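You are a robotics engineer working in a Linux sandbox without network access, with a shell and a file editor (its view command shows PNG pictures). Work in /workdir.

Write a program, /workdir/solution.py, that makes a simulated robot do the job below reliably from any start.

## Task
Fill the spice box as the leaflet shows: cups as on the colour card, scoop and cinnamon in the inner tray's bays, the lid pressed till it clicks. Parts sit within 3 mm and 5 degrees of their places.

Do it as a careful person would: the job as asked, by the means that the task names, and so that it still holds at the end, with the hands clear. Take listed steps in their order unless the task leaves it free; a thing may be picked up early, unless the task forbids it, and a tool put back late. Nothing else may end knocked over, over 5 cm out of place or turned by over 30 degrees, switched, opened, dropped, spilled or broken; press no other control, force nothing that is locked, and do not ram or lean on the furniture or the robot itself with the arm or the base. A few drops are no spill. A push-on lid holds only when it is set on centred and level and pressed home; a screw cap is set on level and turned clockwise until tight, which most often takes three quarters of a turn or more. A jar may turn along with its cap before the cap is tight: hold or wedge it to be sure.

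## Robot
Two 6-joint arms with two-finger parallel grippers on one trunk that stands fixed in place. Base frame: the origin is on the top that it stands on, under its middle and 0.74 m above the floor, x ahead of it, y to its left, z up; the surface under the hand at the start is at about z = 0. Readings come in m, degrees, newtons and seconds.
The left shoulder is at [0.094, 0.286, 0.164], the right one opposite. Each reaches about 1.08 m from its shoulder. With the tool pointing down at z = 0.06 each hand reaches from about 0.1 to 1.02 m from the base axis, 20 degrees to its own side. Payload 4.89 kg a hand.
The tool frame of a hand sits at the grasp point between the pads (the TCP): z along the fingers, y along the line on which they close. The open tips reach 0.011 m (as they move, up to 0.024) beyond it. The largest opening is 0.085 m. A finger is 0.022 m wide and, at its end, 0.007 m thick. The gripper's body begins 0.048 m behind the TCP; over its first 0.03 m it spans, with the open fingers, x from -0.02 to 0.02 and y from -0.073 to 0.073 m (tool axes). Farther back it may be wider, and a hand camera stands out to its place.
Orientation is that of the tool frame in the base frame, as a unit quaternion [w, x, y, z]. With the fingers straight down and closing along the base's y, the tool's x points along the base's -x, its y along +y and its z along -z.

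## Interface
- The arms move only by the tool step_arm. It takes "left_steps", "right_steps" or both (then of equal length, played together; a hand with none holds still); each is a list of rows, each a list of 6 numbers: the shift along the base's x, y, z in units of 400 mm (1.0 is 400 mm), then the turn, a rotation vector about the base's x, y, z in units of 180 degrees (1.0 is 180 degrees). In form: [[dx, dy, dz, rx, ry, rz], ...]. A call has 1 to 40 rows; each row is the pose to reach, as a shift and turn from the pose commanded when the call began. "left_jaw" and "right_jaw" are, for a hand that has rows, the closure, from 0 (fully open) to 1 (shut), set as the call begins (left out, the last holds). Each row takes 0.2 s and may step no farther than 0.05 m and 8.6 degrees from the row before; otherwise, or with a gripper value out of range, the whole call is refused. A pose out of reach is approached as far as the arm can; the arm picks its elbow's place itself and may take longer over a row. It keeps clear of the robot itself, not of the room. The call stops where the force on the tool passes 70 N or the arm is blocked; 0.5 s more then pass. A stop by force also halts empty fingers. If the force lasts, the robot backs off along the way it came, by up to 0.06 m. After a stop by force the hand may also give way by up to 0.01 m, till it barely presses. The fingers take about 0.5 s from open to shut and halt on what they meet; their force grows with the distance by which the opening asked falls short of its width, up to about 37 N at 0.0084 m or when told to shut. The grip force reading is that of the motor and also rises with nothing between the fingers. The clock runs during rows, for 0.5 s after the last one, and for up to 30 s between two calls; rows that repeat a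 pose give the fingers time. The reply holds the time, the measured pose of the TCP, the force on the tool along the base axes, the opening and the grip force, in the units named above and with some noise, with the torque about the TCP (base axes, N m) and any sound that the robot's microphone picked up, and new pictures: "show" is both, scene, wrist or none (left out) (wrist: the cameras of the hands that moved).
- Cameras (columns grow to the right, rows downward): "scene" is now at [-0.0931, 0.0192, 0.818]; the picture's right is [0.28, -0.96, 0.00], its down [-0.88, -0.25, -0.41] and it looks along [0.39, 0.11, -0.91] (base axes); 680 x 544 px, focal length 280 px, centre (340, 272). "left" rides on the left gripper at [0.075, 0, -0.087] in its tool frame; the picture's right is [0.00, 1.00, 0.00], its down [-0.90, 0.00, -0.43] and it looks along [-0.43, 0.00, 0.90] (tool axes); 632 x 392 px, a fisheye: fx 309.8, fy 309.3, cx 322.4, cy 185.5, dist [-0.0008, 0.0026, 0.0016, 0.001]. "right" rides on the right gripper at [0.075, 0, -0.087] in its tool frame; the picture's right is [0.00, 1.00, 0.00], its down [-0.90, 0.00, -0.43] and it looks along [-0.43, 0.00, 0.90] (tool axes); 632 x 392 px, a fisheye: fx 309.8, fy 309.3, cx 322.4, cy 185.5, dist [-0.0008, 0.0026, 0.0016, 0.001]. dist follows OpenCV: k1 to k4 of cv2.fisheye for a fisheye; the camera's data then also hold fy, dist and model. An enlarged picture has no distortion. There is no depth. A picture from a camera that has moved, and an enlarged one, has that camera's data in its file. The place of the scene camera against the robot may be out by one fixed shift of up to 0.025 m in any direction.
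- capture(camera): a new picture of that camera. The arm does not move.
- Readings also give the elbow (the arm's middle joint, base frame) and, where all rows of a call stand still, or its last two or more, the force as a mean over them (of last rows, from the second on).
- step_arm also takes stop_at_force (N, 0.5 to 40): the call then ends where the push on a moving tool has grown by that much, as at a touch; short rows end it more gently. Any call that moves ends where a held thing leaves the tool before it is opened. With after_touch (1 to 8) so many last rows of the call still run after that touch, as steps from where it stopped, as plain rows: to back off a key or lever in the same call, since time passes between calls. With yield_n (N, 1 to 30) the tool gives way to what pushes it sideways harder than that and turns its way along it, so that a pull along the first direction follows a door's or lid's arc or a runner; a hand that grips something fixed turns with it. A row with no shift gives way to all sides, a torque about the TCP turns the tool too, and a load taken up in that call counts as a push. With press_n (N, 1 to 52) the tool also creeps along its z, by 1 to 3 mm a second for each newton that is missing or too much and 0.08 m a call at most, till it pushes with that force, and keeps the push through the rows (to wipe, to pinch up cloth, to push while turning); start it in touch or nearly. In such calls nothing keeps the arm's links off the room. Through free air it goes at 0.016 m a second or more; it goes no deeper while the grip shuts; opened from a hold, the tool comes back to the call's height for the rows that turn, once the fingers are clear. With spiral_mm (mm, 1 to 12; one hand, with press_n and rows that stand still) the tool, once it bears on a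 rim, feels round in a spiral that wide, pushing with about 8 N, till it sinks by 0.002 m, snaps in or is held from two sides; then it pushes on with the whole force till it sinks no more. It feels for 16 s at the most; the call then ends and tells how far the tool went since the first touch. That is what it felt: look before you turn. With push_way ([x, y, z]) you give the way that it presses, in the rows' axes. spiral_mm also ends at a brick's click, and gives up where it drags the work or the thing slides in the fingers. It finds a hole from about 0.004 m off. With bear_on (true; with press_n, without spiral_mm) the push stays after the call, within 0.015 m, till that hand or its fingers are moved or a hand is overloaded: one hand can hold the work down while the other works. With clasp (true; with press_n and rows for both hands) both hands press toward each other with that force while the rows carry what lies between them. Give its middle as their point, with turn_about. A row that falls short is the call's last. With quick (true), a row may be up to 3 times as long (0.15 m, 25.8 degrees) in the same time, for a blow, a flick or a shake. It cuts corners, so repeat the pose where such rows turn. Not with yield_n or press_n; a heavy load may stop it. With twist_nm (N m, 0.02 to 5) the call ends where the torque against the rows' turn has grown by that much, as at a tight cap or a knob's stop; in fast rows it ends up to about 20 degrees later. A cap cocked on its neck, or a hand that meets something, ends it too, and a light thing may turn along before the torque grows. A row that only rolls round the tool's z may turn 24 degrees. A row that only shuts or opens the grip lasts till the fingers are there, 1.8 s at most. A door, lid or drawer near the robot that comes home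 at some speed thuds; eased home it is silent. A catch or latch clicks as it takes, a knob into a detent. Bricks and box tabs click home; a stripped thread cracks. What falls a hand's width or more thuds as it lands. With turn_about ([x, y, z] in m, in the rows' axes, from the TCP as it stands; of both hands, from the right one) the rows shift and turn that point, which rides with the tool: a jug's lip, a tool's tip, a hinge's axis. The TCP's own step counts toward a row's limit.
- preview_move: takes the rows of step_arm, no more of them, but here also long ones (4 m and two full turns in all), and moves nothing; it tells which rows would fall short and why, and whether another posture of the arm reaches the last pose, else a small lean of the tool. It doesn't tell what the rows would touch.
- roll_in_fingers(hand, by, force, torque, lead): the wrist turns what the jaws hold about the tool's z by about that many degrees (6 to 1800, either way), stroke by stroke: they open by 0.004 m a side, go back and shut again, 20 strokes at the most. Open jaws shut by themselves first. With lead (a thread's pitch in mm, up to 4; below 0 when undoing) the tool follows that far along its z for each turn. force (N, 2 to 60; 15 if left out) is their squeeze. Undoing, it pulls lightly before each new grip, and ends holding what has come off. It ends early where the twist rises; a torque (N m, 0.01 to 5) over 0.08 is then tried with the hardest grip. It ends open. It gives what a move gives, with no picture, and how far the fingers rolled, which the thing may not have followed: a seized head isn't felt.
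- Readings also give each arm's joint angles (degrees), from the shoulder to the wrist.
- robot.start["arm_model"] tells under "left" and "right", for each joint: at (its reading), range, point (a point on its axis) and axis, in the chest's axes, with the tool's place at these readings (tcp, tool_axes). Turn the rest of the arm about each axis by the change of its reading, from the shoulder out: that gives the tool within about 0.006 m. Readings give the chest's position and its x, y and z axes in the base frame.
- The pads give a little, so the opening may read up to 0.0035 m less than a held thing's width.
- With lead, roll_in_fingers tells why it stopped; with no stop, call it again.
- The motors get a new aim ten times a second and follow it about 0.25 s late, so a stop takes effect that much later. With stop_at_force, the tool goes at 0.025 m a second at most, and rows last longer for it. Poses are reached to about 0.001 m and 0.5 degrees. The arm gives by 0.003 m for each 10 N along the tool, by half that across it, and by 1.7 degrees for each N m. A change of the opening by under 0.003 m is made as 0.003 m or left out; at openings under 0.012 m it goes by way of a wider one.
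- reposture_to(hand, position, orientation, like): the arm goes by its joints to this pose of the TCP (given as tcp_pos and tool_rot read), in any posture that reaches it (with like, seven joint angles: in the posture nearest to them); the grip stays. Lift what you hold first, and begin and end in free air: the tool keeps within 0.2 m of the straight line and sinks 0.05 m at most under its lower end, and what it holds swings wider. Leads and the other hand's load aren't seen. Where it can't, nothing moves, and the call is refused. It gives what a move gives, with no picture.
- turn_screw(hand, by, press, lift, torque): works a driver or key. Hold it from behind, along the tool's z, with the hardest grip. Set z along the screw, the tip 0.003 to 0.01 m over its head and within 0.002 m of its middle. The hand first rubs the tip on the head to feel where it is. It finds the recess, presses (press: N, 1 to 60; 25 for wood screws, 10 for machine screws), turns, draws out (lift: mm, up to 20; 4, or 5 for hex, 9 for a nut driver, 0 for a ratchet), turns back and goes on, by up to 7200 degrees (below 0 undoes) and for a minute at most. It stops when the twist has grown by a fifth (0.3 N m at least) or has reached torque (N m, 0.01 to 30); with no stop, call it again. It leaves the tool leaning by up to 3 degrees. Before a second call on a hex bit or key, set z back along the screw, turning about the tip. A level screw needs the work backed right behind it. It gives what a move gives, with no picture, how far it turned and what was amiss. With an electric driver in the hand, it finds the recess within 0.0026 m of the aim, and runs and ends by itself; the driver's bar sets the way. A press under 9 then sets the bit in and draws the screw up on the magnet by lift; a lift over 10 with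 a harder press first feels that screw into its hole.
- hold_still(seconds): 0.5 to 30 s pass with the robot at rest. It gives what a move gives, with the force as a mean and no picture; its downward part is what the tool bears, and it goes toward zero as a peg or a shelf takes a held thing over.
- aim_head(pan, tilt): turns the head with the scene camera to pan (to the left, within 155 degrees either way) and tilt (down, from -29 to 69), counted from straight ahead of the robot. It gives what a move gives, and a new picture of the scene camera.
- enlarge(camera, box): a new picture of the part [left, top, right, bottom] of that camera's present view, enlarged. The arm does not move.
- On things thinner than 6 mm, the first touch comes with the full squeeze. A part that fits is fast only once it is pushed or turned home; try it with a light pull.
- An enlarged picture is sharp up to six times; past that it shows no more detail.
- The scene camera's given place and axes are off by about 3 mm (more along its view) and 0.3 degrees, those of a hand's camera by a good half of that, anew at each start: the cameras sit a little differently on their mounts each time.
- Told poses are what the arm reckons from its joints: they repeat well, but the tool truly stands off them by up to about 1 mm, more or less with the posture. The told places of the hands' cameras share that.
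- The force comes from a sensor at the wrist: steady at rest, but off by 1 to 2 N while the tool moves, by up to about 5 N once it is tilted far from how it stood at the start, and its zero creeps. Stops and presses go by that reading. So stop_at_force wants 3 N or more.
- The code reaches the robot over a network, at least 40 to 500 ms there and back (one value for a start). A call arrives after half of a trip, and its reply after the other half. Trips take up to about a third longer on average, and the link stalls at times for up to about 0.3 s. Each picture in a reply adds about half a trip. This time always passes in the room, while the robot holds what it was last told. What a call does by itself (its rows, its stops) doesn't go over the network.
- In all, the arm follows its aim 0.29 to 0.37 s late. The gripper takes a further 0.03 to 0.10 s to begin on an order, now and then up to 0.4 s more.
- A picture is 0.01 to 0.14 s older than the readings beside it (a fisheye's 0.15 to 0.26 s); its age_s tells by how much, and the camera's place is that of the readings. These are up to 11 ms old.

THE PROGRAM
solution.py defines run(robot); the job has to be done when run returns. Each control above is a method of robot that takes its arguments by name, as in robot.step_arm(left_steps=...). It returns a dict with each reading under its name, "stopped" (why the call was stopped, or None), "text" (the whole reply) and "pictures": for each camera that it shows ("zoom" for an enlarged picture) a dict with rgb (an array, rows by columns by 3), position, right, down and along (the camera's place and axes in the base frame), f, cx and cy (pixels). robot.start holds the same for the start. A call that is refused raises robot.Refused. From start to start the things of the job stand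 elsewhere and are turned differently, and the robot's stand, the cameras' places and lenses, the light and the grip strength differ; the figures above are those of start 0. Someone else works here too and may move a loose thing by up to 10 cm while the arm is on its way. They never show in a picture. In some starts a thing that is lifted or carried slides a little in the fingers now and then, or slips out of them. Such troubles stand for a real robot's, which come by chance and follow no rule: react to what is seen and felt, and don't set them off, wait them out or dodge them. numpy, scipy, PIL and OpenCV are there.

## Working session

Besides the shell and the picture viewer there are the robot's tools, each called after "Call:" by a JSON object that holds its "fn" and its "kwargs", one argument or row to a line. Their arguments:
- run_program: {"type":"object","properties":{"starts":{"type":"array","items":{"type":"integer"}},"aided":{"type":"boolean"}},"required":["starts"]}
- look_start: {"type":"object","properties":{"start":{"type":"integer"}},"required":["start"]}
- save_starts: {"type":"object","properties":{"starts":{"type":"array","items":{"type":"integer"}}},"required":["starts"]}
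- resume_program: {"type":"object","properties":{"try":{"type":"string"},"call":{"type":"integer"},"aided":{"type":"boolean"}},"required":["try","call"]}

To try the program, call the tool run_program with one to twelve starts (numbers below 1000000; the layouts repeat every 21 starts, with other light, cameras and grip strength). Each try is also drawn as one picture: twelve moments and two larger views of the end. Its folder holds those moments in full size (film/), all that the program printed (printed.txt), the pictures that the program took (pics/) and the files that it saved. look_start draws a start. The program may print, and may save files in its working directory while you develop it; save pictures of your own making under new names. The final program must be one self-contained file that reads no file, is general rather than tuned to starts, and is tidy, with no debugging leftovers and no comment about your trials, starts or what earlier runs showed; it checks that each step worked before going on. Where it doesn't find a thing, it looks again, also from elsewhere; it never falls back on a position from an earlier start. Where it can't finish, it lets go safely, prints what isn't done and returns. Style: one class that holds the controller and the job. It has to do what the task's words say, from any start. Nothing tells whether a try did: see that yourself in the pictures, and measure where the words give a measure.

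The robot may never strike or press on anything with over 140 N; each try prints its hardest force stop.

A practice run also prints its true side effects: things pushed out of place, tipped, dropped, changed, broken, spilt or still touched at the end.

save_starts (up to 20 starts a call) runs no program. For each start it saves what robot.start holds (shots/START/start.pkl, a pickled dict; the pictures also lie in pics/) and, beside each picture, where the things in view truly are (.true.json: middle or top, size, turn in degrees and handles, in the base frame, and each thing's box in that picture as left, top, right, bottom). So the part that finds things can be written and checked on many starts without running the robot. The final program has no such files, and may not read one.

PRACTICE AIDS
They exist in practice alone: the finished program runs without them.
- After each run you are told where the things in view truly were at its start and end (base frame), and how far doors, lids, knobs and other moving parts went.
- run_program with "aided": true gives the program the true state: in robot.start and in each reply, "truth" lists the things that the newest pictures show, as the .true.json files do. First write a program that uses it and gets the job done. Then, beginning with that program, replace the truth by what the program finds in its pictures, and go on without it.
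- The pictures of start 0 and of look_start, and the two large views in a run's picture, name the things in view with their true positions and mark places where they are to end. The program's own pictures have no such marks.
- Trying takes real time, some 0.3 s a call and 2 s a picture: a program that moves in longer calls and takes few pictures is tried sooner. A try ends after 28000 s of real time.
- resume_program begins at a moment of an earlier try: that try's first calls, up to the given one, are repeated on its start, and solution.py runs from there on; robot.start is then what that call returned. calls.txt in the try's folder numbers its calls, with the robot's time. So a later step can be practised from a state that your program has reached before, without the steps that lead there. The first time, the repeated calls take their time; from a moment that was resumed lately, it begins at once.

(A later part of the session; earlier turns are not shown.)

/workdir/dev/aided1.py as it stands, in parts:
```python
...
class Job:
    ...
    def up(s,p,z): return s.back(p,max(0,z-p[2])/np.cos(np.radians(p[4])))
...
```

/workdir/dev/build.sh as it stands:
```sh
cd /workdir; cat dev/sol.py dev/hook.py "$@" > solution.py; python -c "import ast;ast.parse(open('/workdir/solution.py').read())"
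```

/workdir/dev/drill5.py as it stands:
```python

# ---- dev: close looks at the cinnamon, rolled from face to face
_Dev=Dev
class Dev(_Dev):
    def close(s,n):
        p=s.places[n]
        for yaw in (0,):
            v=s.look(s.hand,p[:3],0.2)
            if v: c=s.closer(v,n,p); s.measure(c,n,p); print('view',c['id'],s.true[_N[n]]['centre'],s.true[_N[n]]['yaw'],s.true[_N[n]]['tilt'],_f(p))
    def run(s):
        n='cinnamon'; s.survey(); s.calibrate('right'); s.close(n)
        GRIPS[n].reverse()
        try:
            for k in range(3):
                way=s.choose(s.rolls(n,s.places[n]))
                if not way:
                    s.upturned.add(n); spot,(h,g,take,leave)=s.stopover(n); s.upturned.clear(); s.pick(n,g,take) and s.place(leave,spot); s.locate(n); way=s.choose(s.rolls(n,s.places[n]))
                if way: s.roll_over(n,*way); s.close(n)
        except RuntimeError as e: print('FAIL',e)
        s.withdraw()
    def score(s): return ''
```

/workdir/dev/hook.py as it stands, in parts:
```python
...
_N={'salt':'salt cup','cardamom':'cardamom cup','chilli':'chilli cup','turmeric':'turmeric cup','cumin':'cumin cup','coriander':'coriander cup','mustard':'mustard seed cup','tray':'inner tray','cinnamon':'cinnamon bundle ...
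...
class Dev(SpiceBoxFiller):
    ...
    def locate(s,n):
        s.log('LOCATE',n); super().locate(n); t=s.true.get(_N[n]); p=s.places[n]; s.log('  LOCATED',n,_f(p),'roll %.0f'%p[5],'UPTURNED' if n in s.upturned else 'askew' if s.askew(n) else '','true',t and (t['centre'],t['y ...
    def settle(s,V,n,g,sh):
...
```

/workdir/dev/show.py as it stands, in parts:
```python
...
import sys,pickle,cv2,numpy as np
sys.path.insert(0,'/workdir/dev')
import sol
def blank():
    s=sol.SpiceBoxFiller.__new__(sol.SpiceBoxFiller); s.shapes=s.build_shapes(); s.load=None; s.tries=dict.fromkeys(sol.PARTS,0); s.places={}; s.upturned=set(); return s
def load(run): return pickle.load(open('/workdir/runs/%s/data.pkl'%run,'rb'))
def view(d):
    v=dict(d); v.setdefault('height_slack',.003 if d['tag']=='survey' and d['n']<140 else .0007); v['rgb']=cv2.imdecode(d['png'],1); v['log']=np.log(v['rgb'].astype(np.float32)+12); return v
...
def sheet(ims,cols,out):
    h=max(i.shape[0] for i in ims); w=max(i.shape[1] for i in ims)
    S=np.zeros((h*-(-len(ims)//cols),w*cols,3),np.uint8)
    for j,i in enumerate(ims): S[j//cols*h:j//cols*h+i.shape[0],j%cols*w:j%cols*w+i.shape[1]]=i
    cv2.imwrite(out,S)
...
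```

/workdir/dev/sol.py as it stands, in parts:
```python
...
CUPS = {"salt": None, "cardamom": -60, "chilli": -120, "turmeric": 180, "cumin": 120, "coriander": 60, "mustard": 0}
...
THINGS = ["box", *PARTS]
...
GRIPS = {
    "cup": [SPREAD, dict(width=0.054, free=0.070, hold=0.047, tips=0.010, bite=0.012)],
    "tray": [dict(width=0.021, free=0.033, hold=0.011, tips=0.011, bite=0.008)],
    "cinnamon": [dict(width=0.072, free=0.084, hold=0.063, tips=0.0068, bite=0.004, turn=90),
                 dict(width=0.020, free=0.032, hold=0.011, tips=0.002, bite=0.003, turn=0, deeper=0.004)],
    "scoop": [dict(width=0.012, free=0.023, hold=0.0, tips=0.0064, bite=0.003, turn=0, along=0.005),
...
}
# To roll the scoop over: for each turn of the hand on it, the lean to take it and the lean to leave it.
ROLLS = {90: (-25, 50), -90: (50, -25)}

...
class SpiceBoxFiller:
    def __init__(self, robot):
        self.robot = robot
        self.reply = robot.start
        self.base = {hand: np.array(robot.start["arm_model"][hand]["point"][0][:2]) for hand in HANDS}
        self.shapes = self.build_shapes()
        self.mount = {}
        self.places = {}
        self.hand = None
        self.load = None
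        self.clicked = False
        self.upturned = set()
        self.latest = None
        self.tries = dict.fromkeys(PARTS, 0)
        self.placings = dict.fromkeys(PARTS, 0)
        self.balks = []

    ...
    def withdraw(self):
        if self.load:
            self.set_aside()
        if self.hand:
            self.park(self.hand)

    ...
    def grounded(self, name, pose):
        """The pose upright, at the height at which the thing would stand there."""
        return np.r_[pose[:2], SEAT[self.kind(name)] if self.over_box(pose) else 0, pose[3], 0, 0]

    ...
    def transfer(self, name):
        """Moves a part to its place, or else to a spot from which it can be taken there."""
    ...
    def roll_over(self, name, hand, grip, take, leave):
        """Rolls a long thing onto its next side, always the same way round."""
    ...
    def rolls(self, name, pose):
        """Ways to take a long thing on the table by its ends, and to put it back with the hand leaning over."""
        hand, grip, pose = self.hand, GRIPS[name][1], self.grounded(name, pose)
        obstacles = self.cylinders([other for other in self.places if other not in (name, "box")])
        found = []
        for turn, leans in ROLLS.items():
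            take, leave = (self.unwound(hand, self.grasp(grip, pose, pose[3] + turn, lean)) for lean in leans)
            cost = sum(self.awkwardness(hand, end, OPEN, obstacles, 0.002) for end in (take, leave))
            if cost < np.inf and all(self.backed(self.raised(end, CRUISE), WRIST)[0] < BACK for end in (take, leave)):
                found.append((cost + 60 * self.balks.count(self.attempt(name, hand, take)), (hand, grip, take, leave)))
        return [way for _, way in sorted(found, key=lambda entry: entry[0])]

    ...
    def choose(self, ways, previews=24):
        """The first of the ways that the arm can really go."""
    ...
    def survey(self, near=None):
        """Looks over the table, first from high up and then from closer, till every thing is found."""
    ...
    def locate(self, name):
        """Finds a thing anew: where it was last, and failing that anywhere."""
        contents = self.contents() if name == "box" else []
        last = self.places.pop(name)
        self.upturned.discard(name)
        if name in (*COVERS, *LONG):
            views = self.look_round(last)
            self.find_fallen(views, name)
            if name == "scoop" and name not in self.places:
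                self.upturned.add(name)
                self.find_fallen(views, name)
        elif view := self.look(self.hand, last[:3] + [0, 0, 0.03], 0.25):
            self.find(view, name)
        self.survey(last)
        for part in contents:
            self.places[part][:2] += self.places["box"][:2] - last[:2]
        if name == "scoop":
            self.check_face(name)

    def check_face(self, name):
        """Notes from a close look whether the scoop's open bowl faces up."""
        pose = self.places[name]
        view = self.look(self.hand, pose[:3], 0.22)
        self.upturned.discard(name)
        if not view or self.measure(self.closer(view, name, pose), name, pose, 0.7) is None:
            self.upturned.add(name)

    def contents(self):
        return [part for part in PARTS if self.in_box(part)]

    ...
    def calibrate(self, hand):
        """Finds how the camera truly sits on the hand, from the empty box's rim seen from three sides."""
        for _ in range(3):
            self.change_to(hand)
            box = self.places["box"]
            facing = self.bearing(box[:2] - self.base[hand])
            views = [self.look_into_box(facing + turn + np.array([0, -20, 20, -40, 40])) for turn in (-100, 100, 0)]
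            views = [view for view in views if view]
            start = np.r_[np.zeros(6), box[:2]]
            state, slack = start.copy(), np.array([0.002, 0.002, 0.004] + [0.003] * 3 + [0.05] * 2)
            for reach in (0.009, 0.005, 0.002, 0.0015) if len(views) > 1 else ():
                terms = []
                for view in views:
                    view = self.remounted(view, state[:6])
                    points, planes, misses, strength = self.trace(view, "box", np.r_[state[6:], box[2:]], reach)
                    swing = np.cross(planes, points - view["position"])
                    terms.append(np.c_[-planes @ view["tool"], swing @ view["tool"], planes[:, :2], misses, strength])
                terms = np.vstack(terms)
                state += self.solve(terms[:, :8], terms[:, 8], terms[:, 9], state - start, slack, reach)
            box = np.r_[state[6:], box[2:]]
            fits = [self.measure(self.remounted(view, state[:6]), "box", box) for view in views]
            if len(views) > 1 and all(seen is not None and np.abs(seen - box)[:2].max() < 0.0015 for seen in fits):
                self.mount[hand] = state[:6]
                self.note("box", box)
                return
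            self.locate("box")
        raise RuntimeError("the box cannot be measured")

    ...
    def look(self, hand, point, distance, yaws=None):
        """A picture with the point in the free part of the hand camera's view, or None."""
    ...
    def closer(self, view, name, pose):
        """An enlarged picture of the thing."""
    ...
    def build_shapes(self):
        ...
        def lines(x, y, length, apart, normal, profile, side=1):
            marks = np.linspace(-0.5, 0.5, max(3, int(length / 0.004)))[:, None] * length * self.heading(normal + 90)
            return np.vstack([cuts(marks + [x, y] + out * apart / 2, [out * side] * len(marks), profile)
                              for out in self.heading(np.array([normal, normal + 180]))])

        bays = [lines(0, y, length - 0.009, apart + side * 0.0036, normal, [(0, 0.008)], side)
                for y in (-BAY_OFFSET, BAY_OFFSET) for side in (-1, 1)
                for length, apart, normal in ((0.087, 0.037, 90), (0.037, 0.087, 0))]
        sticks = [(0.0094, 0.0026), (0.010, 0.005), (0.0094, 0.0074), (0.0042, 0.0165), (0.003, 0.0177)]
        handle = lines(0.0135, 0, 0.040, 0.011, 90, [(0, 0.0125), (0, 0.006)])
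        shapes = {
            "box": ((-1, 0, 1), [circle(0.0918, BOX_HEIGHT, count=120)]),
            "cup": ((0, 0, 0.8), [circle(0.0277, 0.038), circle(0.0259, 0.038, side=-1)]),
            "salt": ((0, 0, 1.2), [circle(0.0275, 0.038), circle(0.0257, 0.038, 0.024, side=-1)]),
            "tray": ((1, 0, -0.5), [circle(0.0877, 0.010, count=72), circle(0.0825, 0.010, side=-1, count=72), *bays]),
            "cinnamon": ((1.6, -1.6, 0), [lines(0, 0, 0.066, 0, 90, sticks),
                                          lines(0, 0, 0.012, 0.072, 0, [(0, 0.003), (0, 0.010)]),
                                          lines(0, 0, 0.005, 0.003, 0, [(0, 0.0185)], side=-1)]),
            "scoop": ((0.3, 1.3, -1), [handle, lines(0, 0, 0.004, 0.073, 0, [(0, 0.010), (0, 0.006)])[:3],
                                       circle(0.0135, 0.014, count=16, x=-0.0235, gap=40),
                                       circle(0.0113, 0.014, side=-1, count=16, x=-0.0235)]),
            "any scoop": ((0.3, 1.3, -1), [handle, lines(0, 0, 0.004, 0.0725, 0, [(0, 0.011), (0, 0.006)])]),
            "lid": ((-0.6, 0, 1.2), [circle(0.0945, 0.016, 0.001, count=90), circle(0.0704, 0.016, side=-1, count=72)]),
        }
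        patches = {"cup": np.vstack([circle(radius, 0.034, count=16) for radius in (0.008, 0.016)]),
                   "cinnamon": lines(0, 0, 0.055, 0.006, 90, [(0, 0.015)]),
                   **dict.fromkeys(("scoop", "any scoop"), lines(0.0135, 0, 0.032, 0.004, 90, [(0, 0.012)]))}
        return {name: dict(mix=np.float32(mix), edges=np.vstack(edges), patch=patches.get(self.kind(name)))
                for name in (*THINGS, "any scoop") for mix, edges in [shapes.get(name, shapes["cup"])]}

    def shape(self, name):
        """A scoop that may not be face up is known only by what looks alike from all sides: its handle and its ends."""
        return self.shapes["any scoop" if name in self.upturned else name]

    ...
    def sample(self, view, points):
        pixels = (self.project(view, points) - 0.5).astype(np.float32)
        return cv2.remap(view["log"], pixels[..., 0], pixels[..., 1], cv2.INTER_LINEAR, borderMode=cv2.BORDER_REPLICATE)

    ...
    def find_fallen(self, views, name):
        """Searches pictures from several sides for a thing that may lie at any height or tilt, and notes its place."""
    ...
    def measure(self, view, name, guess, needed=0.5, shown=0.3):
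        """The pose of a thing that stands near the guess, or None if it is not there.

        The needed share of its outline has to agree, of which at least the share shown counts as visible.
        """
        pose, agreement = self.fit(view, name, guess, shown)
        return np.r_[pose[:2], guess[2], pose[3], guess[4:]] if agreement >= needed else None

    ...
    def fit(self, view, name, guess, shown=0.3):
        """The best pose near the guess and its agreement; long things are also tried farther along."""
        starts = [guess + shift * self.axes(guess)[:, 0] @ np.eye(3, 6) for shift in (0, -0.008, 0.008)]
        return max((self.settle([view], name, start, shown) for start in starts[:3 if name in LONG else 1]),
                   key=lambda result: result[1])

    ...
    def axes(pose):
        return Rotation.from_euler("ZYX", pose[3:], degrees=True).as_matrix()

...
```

Call:
{"fn": "run_program", "kwargs": {
  "starts": [1011,1014,1020],
  "aided": true
}}

```text
start 1011: the program ran to its end; ended at 258 s after 203 calls; force stops 0; side effects: none; picture: runs/034_start1011/film.png
truly, at the start (base frame, m): spice box middle [0.286, 0.109, 0.037], turned -88.0 degrees; salt cup middle [0.372, 0.453, 0.019], turned 177.0 degrees; turmeric cup middle [0.218, 0.413, 0.019], turned 118.0 degrees; chilli cup middle [0.478, 0.461, 0.019], turned 154.0 degrees; cardamom cup middle [0.475, 0.188, 0.019], turned 65.0 degrees; mustard seed cup middle [0.442, 0.328, 0.019], turned -73.0 degrees; coriander cup middle [0.242, 0.309, 0.019], turned 54.0 degrees; cumin cup middle [0.126, 0.27, 0.019], turned -46.0 degrees; inner tray middle [0.167, -0.106, 0.014], turned -85.0 degrees; spice scoop middle [0.093, -0.267, 0.007], turned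 4.0 degrees; cinnamon bundle middle [0.374, -0.291, 0.009], turned -83.0 degrees; spice box lid middle [0.455, -0.119, 0.02], turned -91.0 degrees; spice box leaflet middle [0.649, 0.342, 0.133], turned -92.0 degrees; colour card middle [0.682, -0.085, 0.124], turned -90.0 degrees
truly, at the end (base frame, m): spice box middle [0.286, 0.109, 0.037], turned -88.0 degrees; salt cup middle [0.372, 0.453, 0.019], turned 177.0 degrees; turmeric cup middle [0.218, 0.413, 0.019], turned 118.0 degrees; chilli cup middle [0.478, 0.461, 0.019], turned 154.0 degrees; cardamom cup middle [0.475, 0.188, 0.019], turned 65.0 degrees; mustard seed cup middle [0.442, 0.328, 0.019], turned -73.0 degrees; coriander cup middle [0.242, 0.309, 0.019], turned 54.0 degrees; cumin cup middle [0.126, 0.27, 0.019], turned -46.0 degrees; inner tray middle [0.167, -0.106, 0.014], turned -85.0 degrees; spice scoop middle [0.093, -0.267, 0.007], turned 4.0 degrees; cinnamon bundle middle [0.379, -0.261, 0.007], turned -120.0 degrees; spice box lid middle [0.455, -0.119, 0.02], turned -91.0 degrees
view 26 [0.374, -0.291, 0.009] -83.0 0 [0.3788 -0.2935 0.0000 96 0]
view 46 [0.38, -0.26, 0.007] -121.0 118 [0.3805 -0.2618 0.0000 59 0]
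view 54 [0.379, -0.261, 0.007] -120.0 118 [0.3779 -0.2624 0.0000 59 0]
END  {}

start 1014: the program ran to its end; ended at 278 s after 172 calls; force stops 0; side effects: none; picture: runs/034_start1014/film.png
truly, at the start (base frame, m): spice box middle [0.273, -0.001, 0.037], turned -93.0 degrees; salt cup middle [0.453, 0.292, 0.019], turned 112.0 degrees; turmeric cup middle [0.361, 0.268, 0.019], turned -160.0 degrees; chilli cup middle [0.244, 0.205, 0.019], turned -100.0 degrees; cardamom cup middle [0.484, 0.372, 0.019], turned -1.0 degrees; mustard seed cup middle [0.399, 0.411, 0.019], turned 0.0 degrees; coriander cup middle [0.265, 0.305, 0.019], turned -87.0 degrees; cumin cup middle [0.451, 0.143, 0.019], turned 43.0 degrees; inner tray middle [0.206, -0.224, 0.014], turned 89.0 degrees; spice scoop middle [0.235, -0.348, 0.007], turned 3.0 degrees; cinnamon bundle middle [0.481, -0.385, 0.009], turned 13.0 degrees; spice box lid middle [0.473, -0.14, 0.02], turned -90.0 degrees; spice box leaflet middle [0.655, 0.204, 0.133], turned -88.0 degrees; colour card middle [0.682, -0.185, 0.124], turned -90.0 degrees
truly, at the end (base frame, m): spice box middle [0.273, -0.001, 0.037], turned -93.0 degrees; salt cup middle [0.453, 0.292, 0.019], turned 112.0 degrees; turmeric cup middle [0.361, 0.268, 0.019], turned -160.0 degrees; chilli cup middle [0.244, 0.205, 0.019], turned -100.0 degrees; cardamom cup middle [0.484, 0.372, 0.019], turned -1.0 degrees; mustard seed cup middle [0.399, 0.411, 0.019], turned 0.0 degrees; coriander cup middle [0.265, 0.305, 0.019], turned -87.0 degrees; cumin cup middle [0.451, 0.143, 0.019], turned 43.0 degrees; inner tray middle [0.206, -0.224, 0.014], turned 89.0 degrees; spice scoop middle [0.235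, -0.348, 0.007], turned 3.0 degrees; cinnamon bundle middle [0.478, -0.386, 0.009], turned 16.0 degrees; spice box lid middle [0.473, -0.14, 0.02], turned -90.0 degrees; colour card middle [0.682, -0.185, 0.124], turned -90.0 degrees
view 25 [0.481, -0.385, 0.009] 13.0 0 [0.4790 -0.3850 0.0000 13 0]
view 33 [0.479, -0.384, 0.007] 13.0 118 [0.4795 -0.3859 0.0000 13 0]
view 41 [0.479, -0.385, 0.007] 15.0 118 [0.4778 -0.3843 0.0000 15 0]
view 49 [0.478, -0.386, 0.009] 16.0 0 [0.4785 -0.3860 0.0000 16 0]
END  {}

start 1020: the program ran to its end; ended at 299 s after 194 calls; force stops 0; side effects: none; picture: runs/034_start1020/film.png
truly, at the start (base frame, m): spice box middle [0.292, 0.077, 0.037], turned -88.0 degrees; salt cup middle [0.484, 0.256, 0.019], turned 39.0 degrees; turmeric cup middle [0.377, 0.347, 0.019], turned 79.0 degrees; chilli cup middle [0.391, 0.229, 0.019], turned -100.0 degrees; cardamom cup middle [0.478, 0.486, 0.019], turned 0.0 degrees; mustard seed cup middle [0.236, 0.551, 0.019], turned 13.0 degrees; coriander cup middle [0.287, 0.412, 0.019], turned 110.0 degrees; cumin cup middle [0.077, 0.14, 0.019], turned 8.0 degrees; inner tray middle [0.161, -0.127, 0.014], turned -2.0 degrees; spice scoop middle [0.306, -0.224, 0.007], turned -137.0 degrees; cinnamon bundle middle [0.21, -0.279, 0.009], turned -41.0 degrees; spice box lid middle [0.473, -0.04, 0.02], turned -90.0 degrees; colour card middle [0.682, -0.085, 0.124], turned -90.0 degrees; spice box leaflet middle [0.662, 0.311, 0.133], turned -88.0 degrees
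truly, at the end (base frame, m): spice box middle [0.292, 0.077, 0.037], turned -88.0 degrees; salt cup middle [0.484, 0.256, 0.019], turned 39.0 degrees; turmeric cup middle [0.377, 0.347, 0.019], turned 79.0 degrees; chilli cup middle [0.391, 0.229, 0.019], turned -100.0 degrees; cardamom cup middle [0.478, 0.486, 0.019], turned 0.0 degrees; mustard seed cup middle [0.236, 0.551, 0.019], turned 13.0 degrees; coriander cup middle [0.287, 0.412, 0.019], turned 110.0 degrees; cumin cup middle [0.077, 0.14, 0.019], turned 8.0 degrees; inner tray middle [0.161, -0.127, 0.014], turned -2.0 degrees; spice scoop middle [0.306, -0.224, 0.007], turned -137.0 degrees; cinnamon bundle middle [0.323, -0.347, 0.011], turned 29.0 degrees; spice box lid middle [0.473, -0.04, 0.02], turned -90.0 degrees
view 26 [0.21, -0.279, 0.009] -41.0 0 [0.2141 -0.2770 0.0000 139 0]
view 41 [0.323, -0.347, 0.011] 29.0 62 [0.3235 -0.3490 0.0083 30 4]
view 48 [0.323, -0.347, 0.011] 29.0 62 [0.3240 -0.3488 0.0087 29 2]
view 55 [0.323, -0.347, 0.011] 29.0 62 [0.3239 -0.3487 0.0088 29 -1]
END  {}
```

```bash
cd /workdir; cat > dev/t_cin.py <<'E'
import sys; sys.path.insert(0,'/workdir/dev')
from show import *
s=blank(); ims=[]
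for run,ids in (('034_start1011',(26,46,54)),('034_start1014',(25,33,41,49)),('034_start1020',(26,41))):
    D=load(run)
    for i in ids:
        v=view(D[i]); t=[t for t in v['truth'] if 'cinn' in t['name']][0]
        p=np.array([*t['centre'][:2],0,t['yaw'],0,0]); g=np.stack(np.broadcast_arrays(np.arange(-.045,.045,.00015)[None],np.arange(.018,-.018,-.00015)[:,None],.012),-1)@s.axes(p).T+p[:3]
        im=(np.exp(s.sample(v,g))-12); im=np.clip(im*200/np.percentile(im,99.5),0,255).astype(np.uint8)[...,::-1].copy()
        cv2.putText(im,'%s #%d tilt %d cam %s'%(run[-4:],i,t['tilt'],((v['position']-p[:3])@s.axes(p)).round(2)),(4,16),0,.5,(255,255,255),1); ims.append(im)
sheet(ims,2,'/tmp/a.png')
E
python dev/t_cin.py; grep -E "ROLL|STOP|picked|LOCATED" runs/034_start1020/log.txt | cut -c1-170
```

```text
  78  112.0   picked True w 0.0719 dz -0.0
 103  151.1   LOCATED cinnamon [0.3201 -0.3409 0.0000 29 0] roll 0  true ([0.32, -0.341, 0.009], 30.0, 0)
 105  151.1 ROLL [0.3224 -0.3450 0.0252 119 -25] [0.3159 -0.3335 0.0250 119 50]
 113  172.7   picked True w 0.0719 dz 0.1
 134  204.5   LOCATED cinnamon [0.3235 -0.3490 0.0083 30 4] roll 0 askew true ([0.323, -0.347, 0.011], 29.0, 62)
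 141  215.2 ROLL [0.3258 -0.3531 0.0252 120 -25] [0.3193 -0.3415 0.0250 120 50]
 144  223.4   picked False w 0.084 dz 34.7
 161  245.6   LOCATED cinnamon [0.3240 -0.3488 0.0087 29 2] roll 0 askew true ([0.323, -0.347, 0.011], 29.0, 62)
 168  255.0 ROLL [0.3263 -0.3529 0.0252 119 -25] [0.3199 -0.3413 0.0250 119 50]
 171  263.2   picked False w 0.084 dz 33.9
 188  285.1   LOCATED cinnamon [0.3239 -0.3487 0.0088 29 -1] roll 0 askew true ([0.323, -0.347, 0.011], 29.0, 62)
```

View /tmp/a.png

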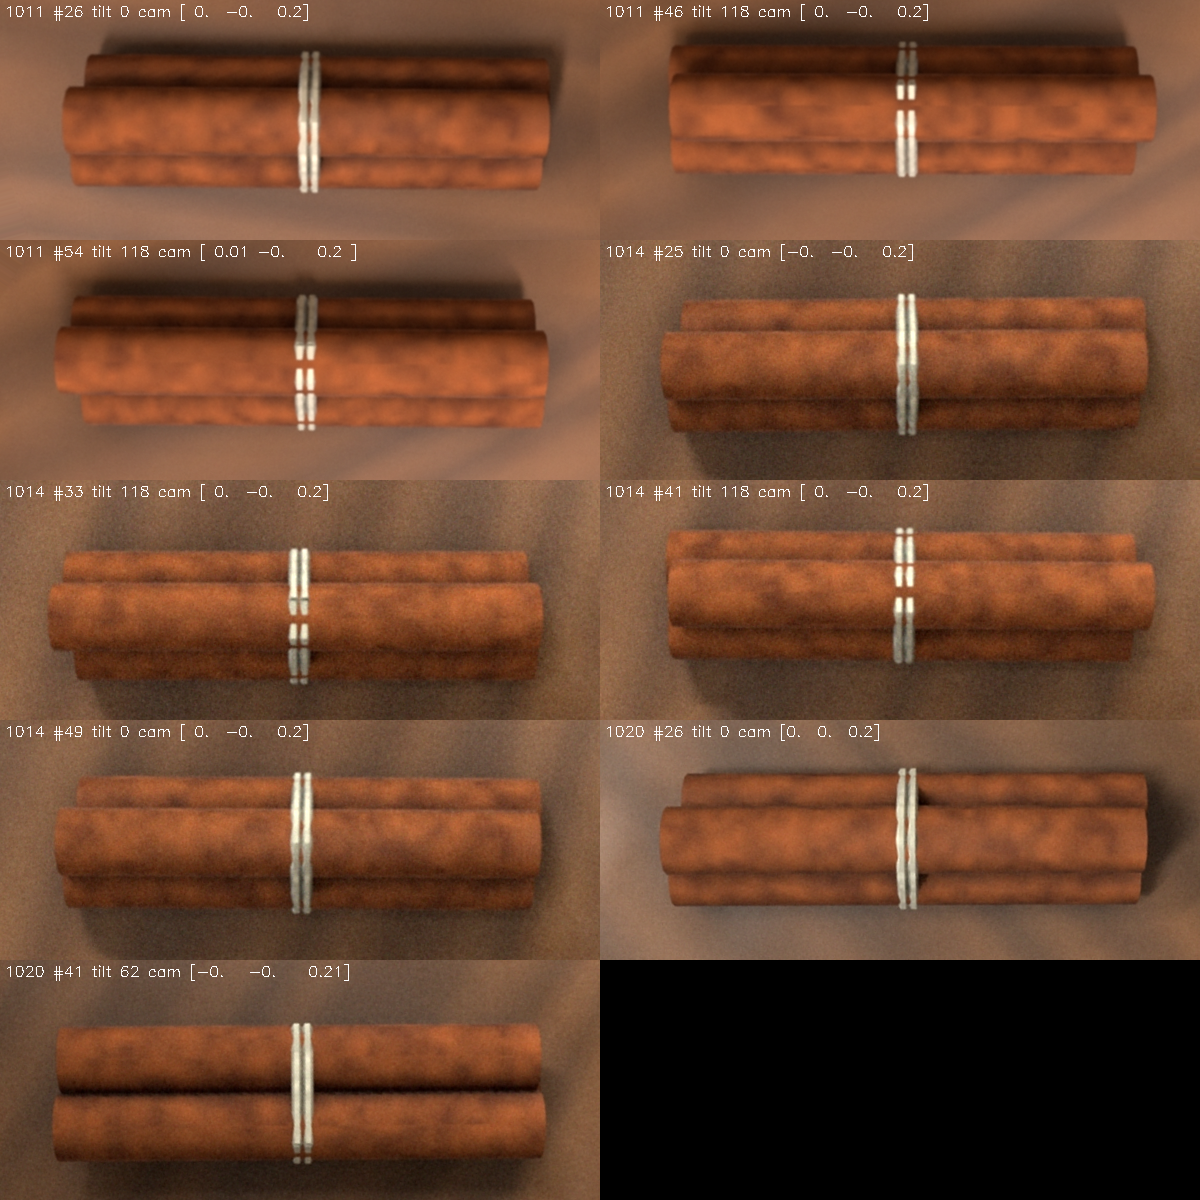

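```bash
cd /workdir; grep -h "cinnamon" runs/*/log.txt | grep -o "TILT [0-9]*" | sort | uniq -c | sort -k3 -n | awk '{printf "%s:%s ",$3,$1}'; echo; cat > dev/t_cin2.py <<'E'
import sys; sys.path.insert(0,'/workdir/dev')
from show import *
np.set_printoptions(linewidth=200,suppress=True,precision=2)
s=blank(); ims=[]
for run,ids in (('034_start1011',(26,46,54)),('034_start1014',(25,33,41,49)),('034_start1020',(26,41,48))):
    D=load(run)
    for i in ids:
        v=view(D[i]); t=[t for t in v['truth'] if 'cinn' in t['name']][0]; g=v['fits'][-1][2]
        p,q=s.fit(v,'cinnamon',g); 
        x,y=np.meshgrid(np.linspace(-.02,.02,161),np.linspace(-.004,.004,17))
        strip=s.sample(v,np.dstack([x,y,0*x+.018])@s.axes(p).T+p[:3])
        pale=strip[...,2]-strip[...,0]; pale=ndimage_=pale-np.median(pale)
        tw=pale[:,64:97].max(1); br=np.median(strip[...,0],1)
        print(run[-4:],i,t['tilt'],'q %.2f'%q,'\n  tw',tw,'\n  br',br-br.max())
E
python dev/t_cin2.py
```

```text
2:1 4:3 5:3 7:1 8:2 14:1 16:4 22:1 24:5 25:2 26:10 27:4 28:4 29:4 30:2 62:5 108:1 109:5 110:1 111:3 114:1 116:3 117:9 118:45 119:3 
1011 26 0 q 0.83 
  tw [0.71 0.71 0.71 0.68 0.7  0.7  0.72 0.71 0.73 0.76 0.76 0.76 0.75 0.74 0.75 0.75 0.76] 
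  br [-0.53 -0.4  -0.28 -0.19 -0.13 -0.09 -0.07 -0.05 -0.02 -0.01 -0.   -0.    0.   -0.   -0.01 -0.02 -0.05]
1011 46 118 q 0.75 
  tw [0.59 0.68 0.8  0.79 0.79 0.77 0.17 0.04 0.09 0.74 0.79 0.79 0.79 0.8  0.81 0.8  0.78] 
  br [-0.64 -0.49 -0.36 -0.28 -0.22 -0.16 -0.13 -0.1  -0.08 -0.05 -0.05 -0.03 -0.01 -0.    0.   -0.01 -0.04]
1011 54 118 q 0.67 
  tw [0.66 0.67 0.68 0.76 0.79 0.79 0.79 0.78 0.48 0.04 0.16 0.77 0.79 0.8  0.79 0.82 0.82] 
  br [-0.76 -0.58 -0.46 -0.33 -0.24 -0.19 -0.15 -0.12 -0.1  -0.08 -0.08 -0.07 -0.04 -0.02 -0.    0.   -0.03]
1014 25 0 q 0.83 
  tw [0.75 0.75 0.73 0.72 0.72 0.74 0.75 0.75 0.75 0.74 0.74 0.75 0.75 0.73 0.75 0.76 0.75] 
  br [-0.56 -0.52 -0.44 -0.38 -0.31 -0.26 -0.2  -0.16 -0.13 -0.09 -0.05 -0.02 -0.02  0.   -0.   -0.01 -0.04]
1014 33 118 q 0.67 
  tw [0.76 0.78 0.77 0.78 0.76 0.74 0.27 0.1  0.39 0.75 0.77 0.8  0.79 0.78 0.79 0.78 0.79] 
  br [-0.53 -0.46 -0.38 -0.34 -0.29 -0.24 -0.2  -0.16 -0.13 -0.09 -0.06 -0.04 -0.02 -0.01  0.   -0.   -0.06]
1014 41 118 q 0.75 
  tw [0.72 0.71 0.73 0.77 0.77 0.78 0.76 0.72 0.15 0.07 0.24 0.74 0.78 0.8  0.79 0.78 0.76] 
  br [-0.54 -0.5  -0.44 -0.36 -0.3  -0.25 -0.2  -0.17 -0.14 -0.1  -0.07 -0.05 -0.03 -0.02 -0.01  0.   -0.02]
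1014 49 0 q 0.83 
  tw [0.75 0.75 0.71 0.71 0.73 0.72 0.73 0.76 0.76 0.75 0.76 0.74 0.75 0.75 0.75 0.77 0.75] 
  br [-0.56 -0.5  -0.44 -0.38 -0.31 -0.25 -0.21 -0.16 -0.13 -0.09 -0.05 -0.03 -0.02  0.   -0.   -0.01 -0.05]
1020 26 0 q 0.92 
  tw [0.74 0.75 0.75 0.74 0.75 0.76 0.75 0.75 0.77 0.76 0.76 0.76 0.75 0.75 0.76 0.77 0.77] 
  br [-0.12 -0.08 -0.04 -0.01 -0.    0.   -0.   -0.01 -0.01 -0.01 -0.02 -0.04 -0.06 -0.09 -0.14 -0.21 -0.3 ]
1020 41 62 q 0.83 
  tw [0.76 0.76 0.76 0.76 0.77 0.76 0.76 0.77 0.77 0.79 0.77 0.79 0.77 0.78 0.76 0.76 0.77] 
  br [-0.05 -0.02  0.   -0.   -0.02 -0.08 -0.22 -0.5  -1.25 -1.22 -0.79 -0.59 -0.43 -0.31 -0.22 -0.14 -0.12]
1020 48 62 q 0.83 
  tw [0.75 0.77 0.76 0.76 0.78 0.78 0.77 0.76 0.78 0.77 0.78 0.77 0.77 0.77 0.77 0.77 0.77] 
  br [-0.05 -0.03  0.   -0.01 -0.02 -0.07 -0.2  -0.5  -1.22 -1.2  -0.77 -0.59 -0.43 -0.31 -0.22 -0.15 -0.11]
```

```bash
cd /workdir; python - <<'E'
s=open('dev/sol.py').read()
def rep(a,b):
    global s
    assert s.count(a)==1,(s.count(a),a)
    s=s.replace(a,b)
rep('''# To roll the scoop over: for each turn of the hand on it, the lean to take it and the lean to leave it.
ROLLS = {90: (-25, 50), -90: (50, -25)}''','''# To roll a long thing over: for each turn of the hand on it, the lean to take it and the lean to leave it.
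ROLLS = {90: (-28, 55), -90: (55, -28)}''')
rep("self.upturned = set()","self.upturned = {}")
rep('''        hand, grip, pose = self.hand, GRIPS[name][1], self.grounded(name, pose)
''','''        hand, pose = self.hand, self.grounded(name, pose)
        grip = max(GRIPS[name], key=lambda grip: grip["width"])
''')
rep('''        last = self.places.pop(name)
        self.upturned.discard(name)
''','''        last = self.places.pop(name)
        self.upturned.pop(name, None)
''')
rep('''                self.upturned.add(name)
                self.find_fallen(views, name)''','''                self.upturned[name] = "any scoop"
                self.find_fallen(views, name)''')
rep('''        if name == "scoop":
            self.check_face(name)
''','''        if name == "scoop":
            self.check_scoop(name)
        elif name == "cinnamon":
            self.check_cinnamon(name)
''')
old=s[s.index("    def check_face(self, name):"):s.index("    def contents(self):")]
rep(old,'''    def check_scoop(self, name):
        """Notes from a close look whether the scoop's open bowl faces up."""
        pose = self.places[name]
        view = self.look(self.hand, pose[:3], 0.22)
        self.upturned.pop(name, None)
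        if not view or self.measure(self.closer(view, name, pose), name, pose, 0.7) is None:
            self.upturned[name] = "any scoop"

    def check_cinnamon(self, name):
        """Notes from a close look whether the bundle lies face up: one stick on top, with unbroken twine over it."""
        view = self.look(self.hand, self.places[name][:3], 0.22)
        view = view and self.closer(view, name, self.places[name])
        pose = view and self.measure(view, name, self.places[name])
        if pose is not None:
            along, across = np.meshgrid(np.linspace(-0.02, 0.02, 161), np.linspace(-0.004, 0.004, 17))
            top = np.dstack([along, across, np.full_like(along, 0.018)]) @ self.axes(pose).T + pose[:3]
            red, _, blue = np.moveaxis(self.sample(view, top), -1, 0)
            bark, twine = np.median(red, 1), (blue - red)[:, 64:97].max(1) - np.median(blue - red)
            if bark.min() < min(bark[0], bark[-1]) - 0.3:
                self.upturned[name] = "inverted cinnamon"
                self.places[name] = self.grounded(name, pose)
            elif twine.min() < 0.5 * twine.max():
                self.upturned[name] = "cinnamon"

''')
rep('''            "cinnamon": ((1.6, -1.6, 0), [lines(0, 0, 0.066, 0, 90, sticks),
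                                          lines(0, 0, 0.012, 0.072, 0, [(0, 0.003), (0, 0.010)]),
                                          lines(0, 0, 0.005, 0.003, 0, [(0, 0.0185)], side=-1)]),
''','''            "cinnamon": ((1.6, -1.6, 0), [lines(0, 0, 0.066, 0, 90, sticks), twine,
                                          lines(0, 0, 0.012, 0.072, 0, [(0, 0.003), (0, 0.010)])]),
            "inverted cinnamon": ((1.6, -1.6, 0), [lines(0, 0, 0.066, 0, 90, [(y, 0.0185 - z) for y, z in sticks]),
                                                   lines(0, 0, 0.012, 0.071, 0, [(0, 0.009), (0, 0.015)]), twine]),
''')
rep('''        handle = lines(0.0135''','''        twine = lines(0, 0, 0.005, 0.003, 0, [(0, 0.0185)], side=-1)
        handle = lines(0.0135''')
rep('''for name in (*THINGS, "any scoop") for mix''','''for name in (*CUPS, *shapes) for mix''')
rep('''        """A scoop that may not be face up is known only by what looks alike from all sides: its handle and its ends."""
        return self.shapes["any scoop" if name in self.upturned else name]''','''        """The shape that the thing shows; an upturned scoop is known only by its handle and its ends."""
        return self.shapes[self.upturned.get(name, name)]''')
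open('dev/sol.py','w').write(s)
E
sed -i 's/s.upturned=set()/s.upturned={}/' dev/show.py; sed -i "s/'UPTURNED' if n in s.upturned else/'UPTURNED '+s.upturned[n] if n in s.upturned else/" dev/hook.py
cat > dev/drill5.py <<'E'

# ---- dev: rolls the upright cinnamon over and on, till it is upright again
_Dev=Dev
class Dev(_Dev):
    def run(s):
        res=[]; n='cinnamon'; s.survey(); s.calibrate('left'); s.calibrate('right'); s.locate(n); res.append('L%s'%s.upturned.get(n,'')[:3]); force=True
        try:
            for k in range(9):
                if force: s.upturned[n]=n
                if n not in s.upturned: break
                if way:=s.choose(s.rolls(n,s.places[n])): s.roll_over(n,*way); a='R'; force=False
                else: s.transfer(n); a='S'
                res.append('%s%d%s'%(a,s.true[_N[n]]['tilt'],s.upturned.get(n,'')[:3]))
        except RuntimeError as e: res.append('FAIL %s'%e)
        print(' '.join(res)); s.withdraw()
    def score(s): return ''
E
awk 'length>120' dev/sol.py; sh dev/build.sh dev/drill5.py
```

```text
(no output)
```

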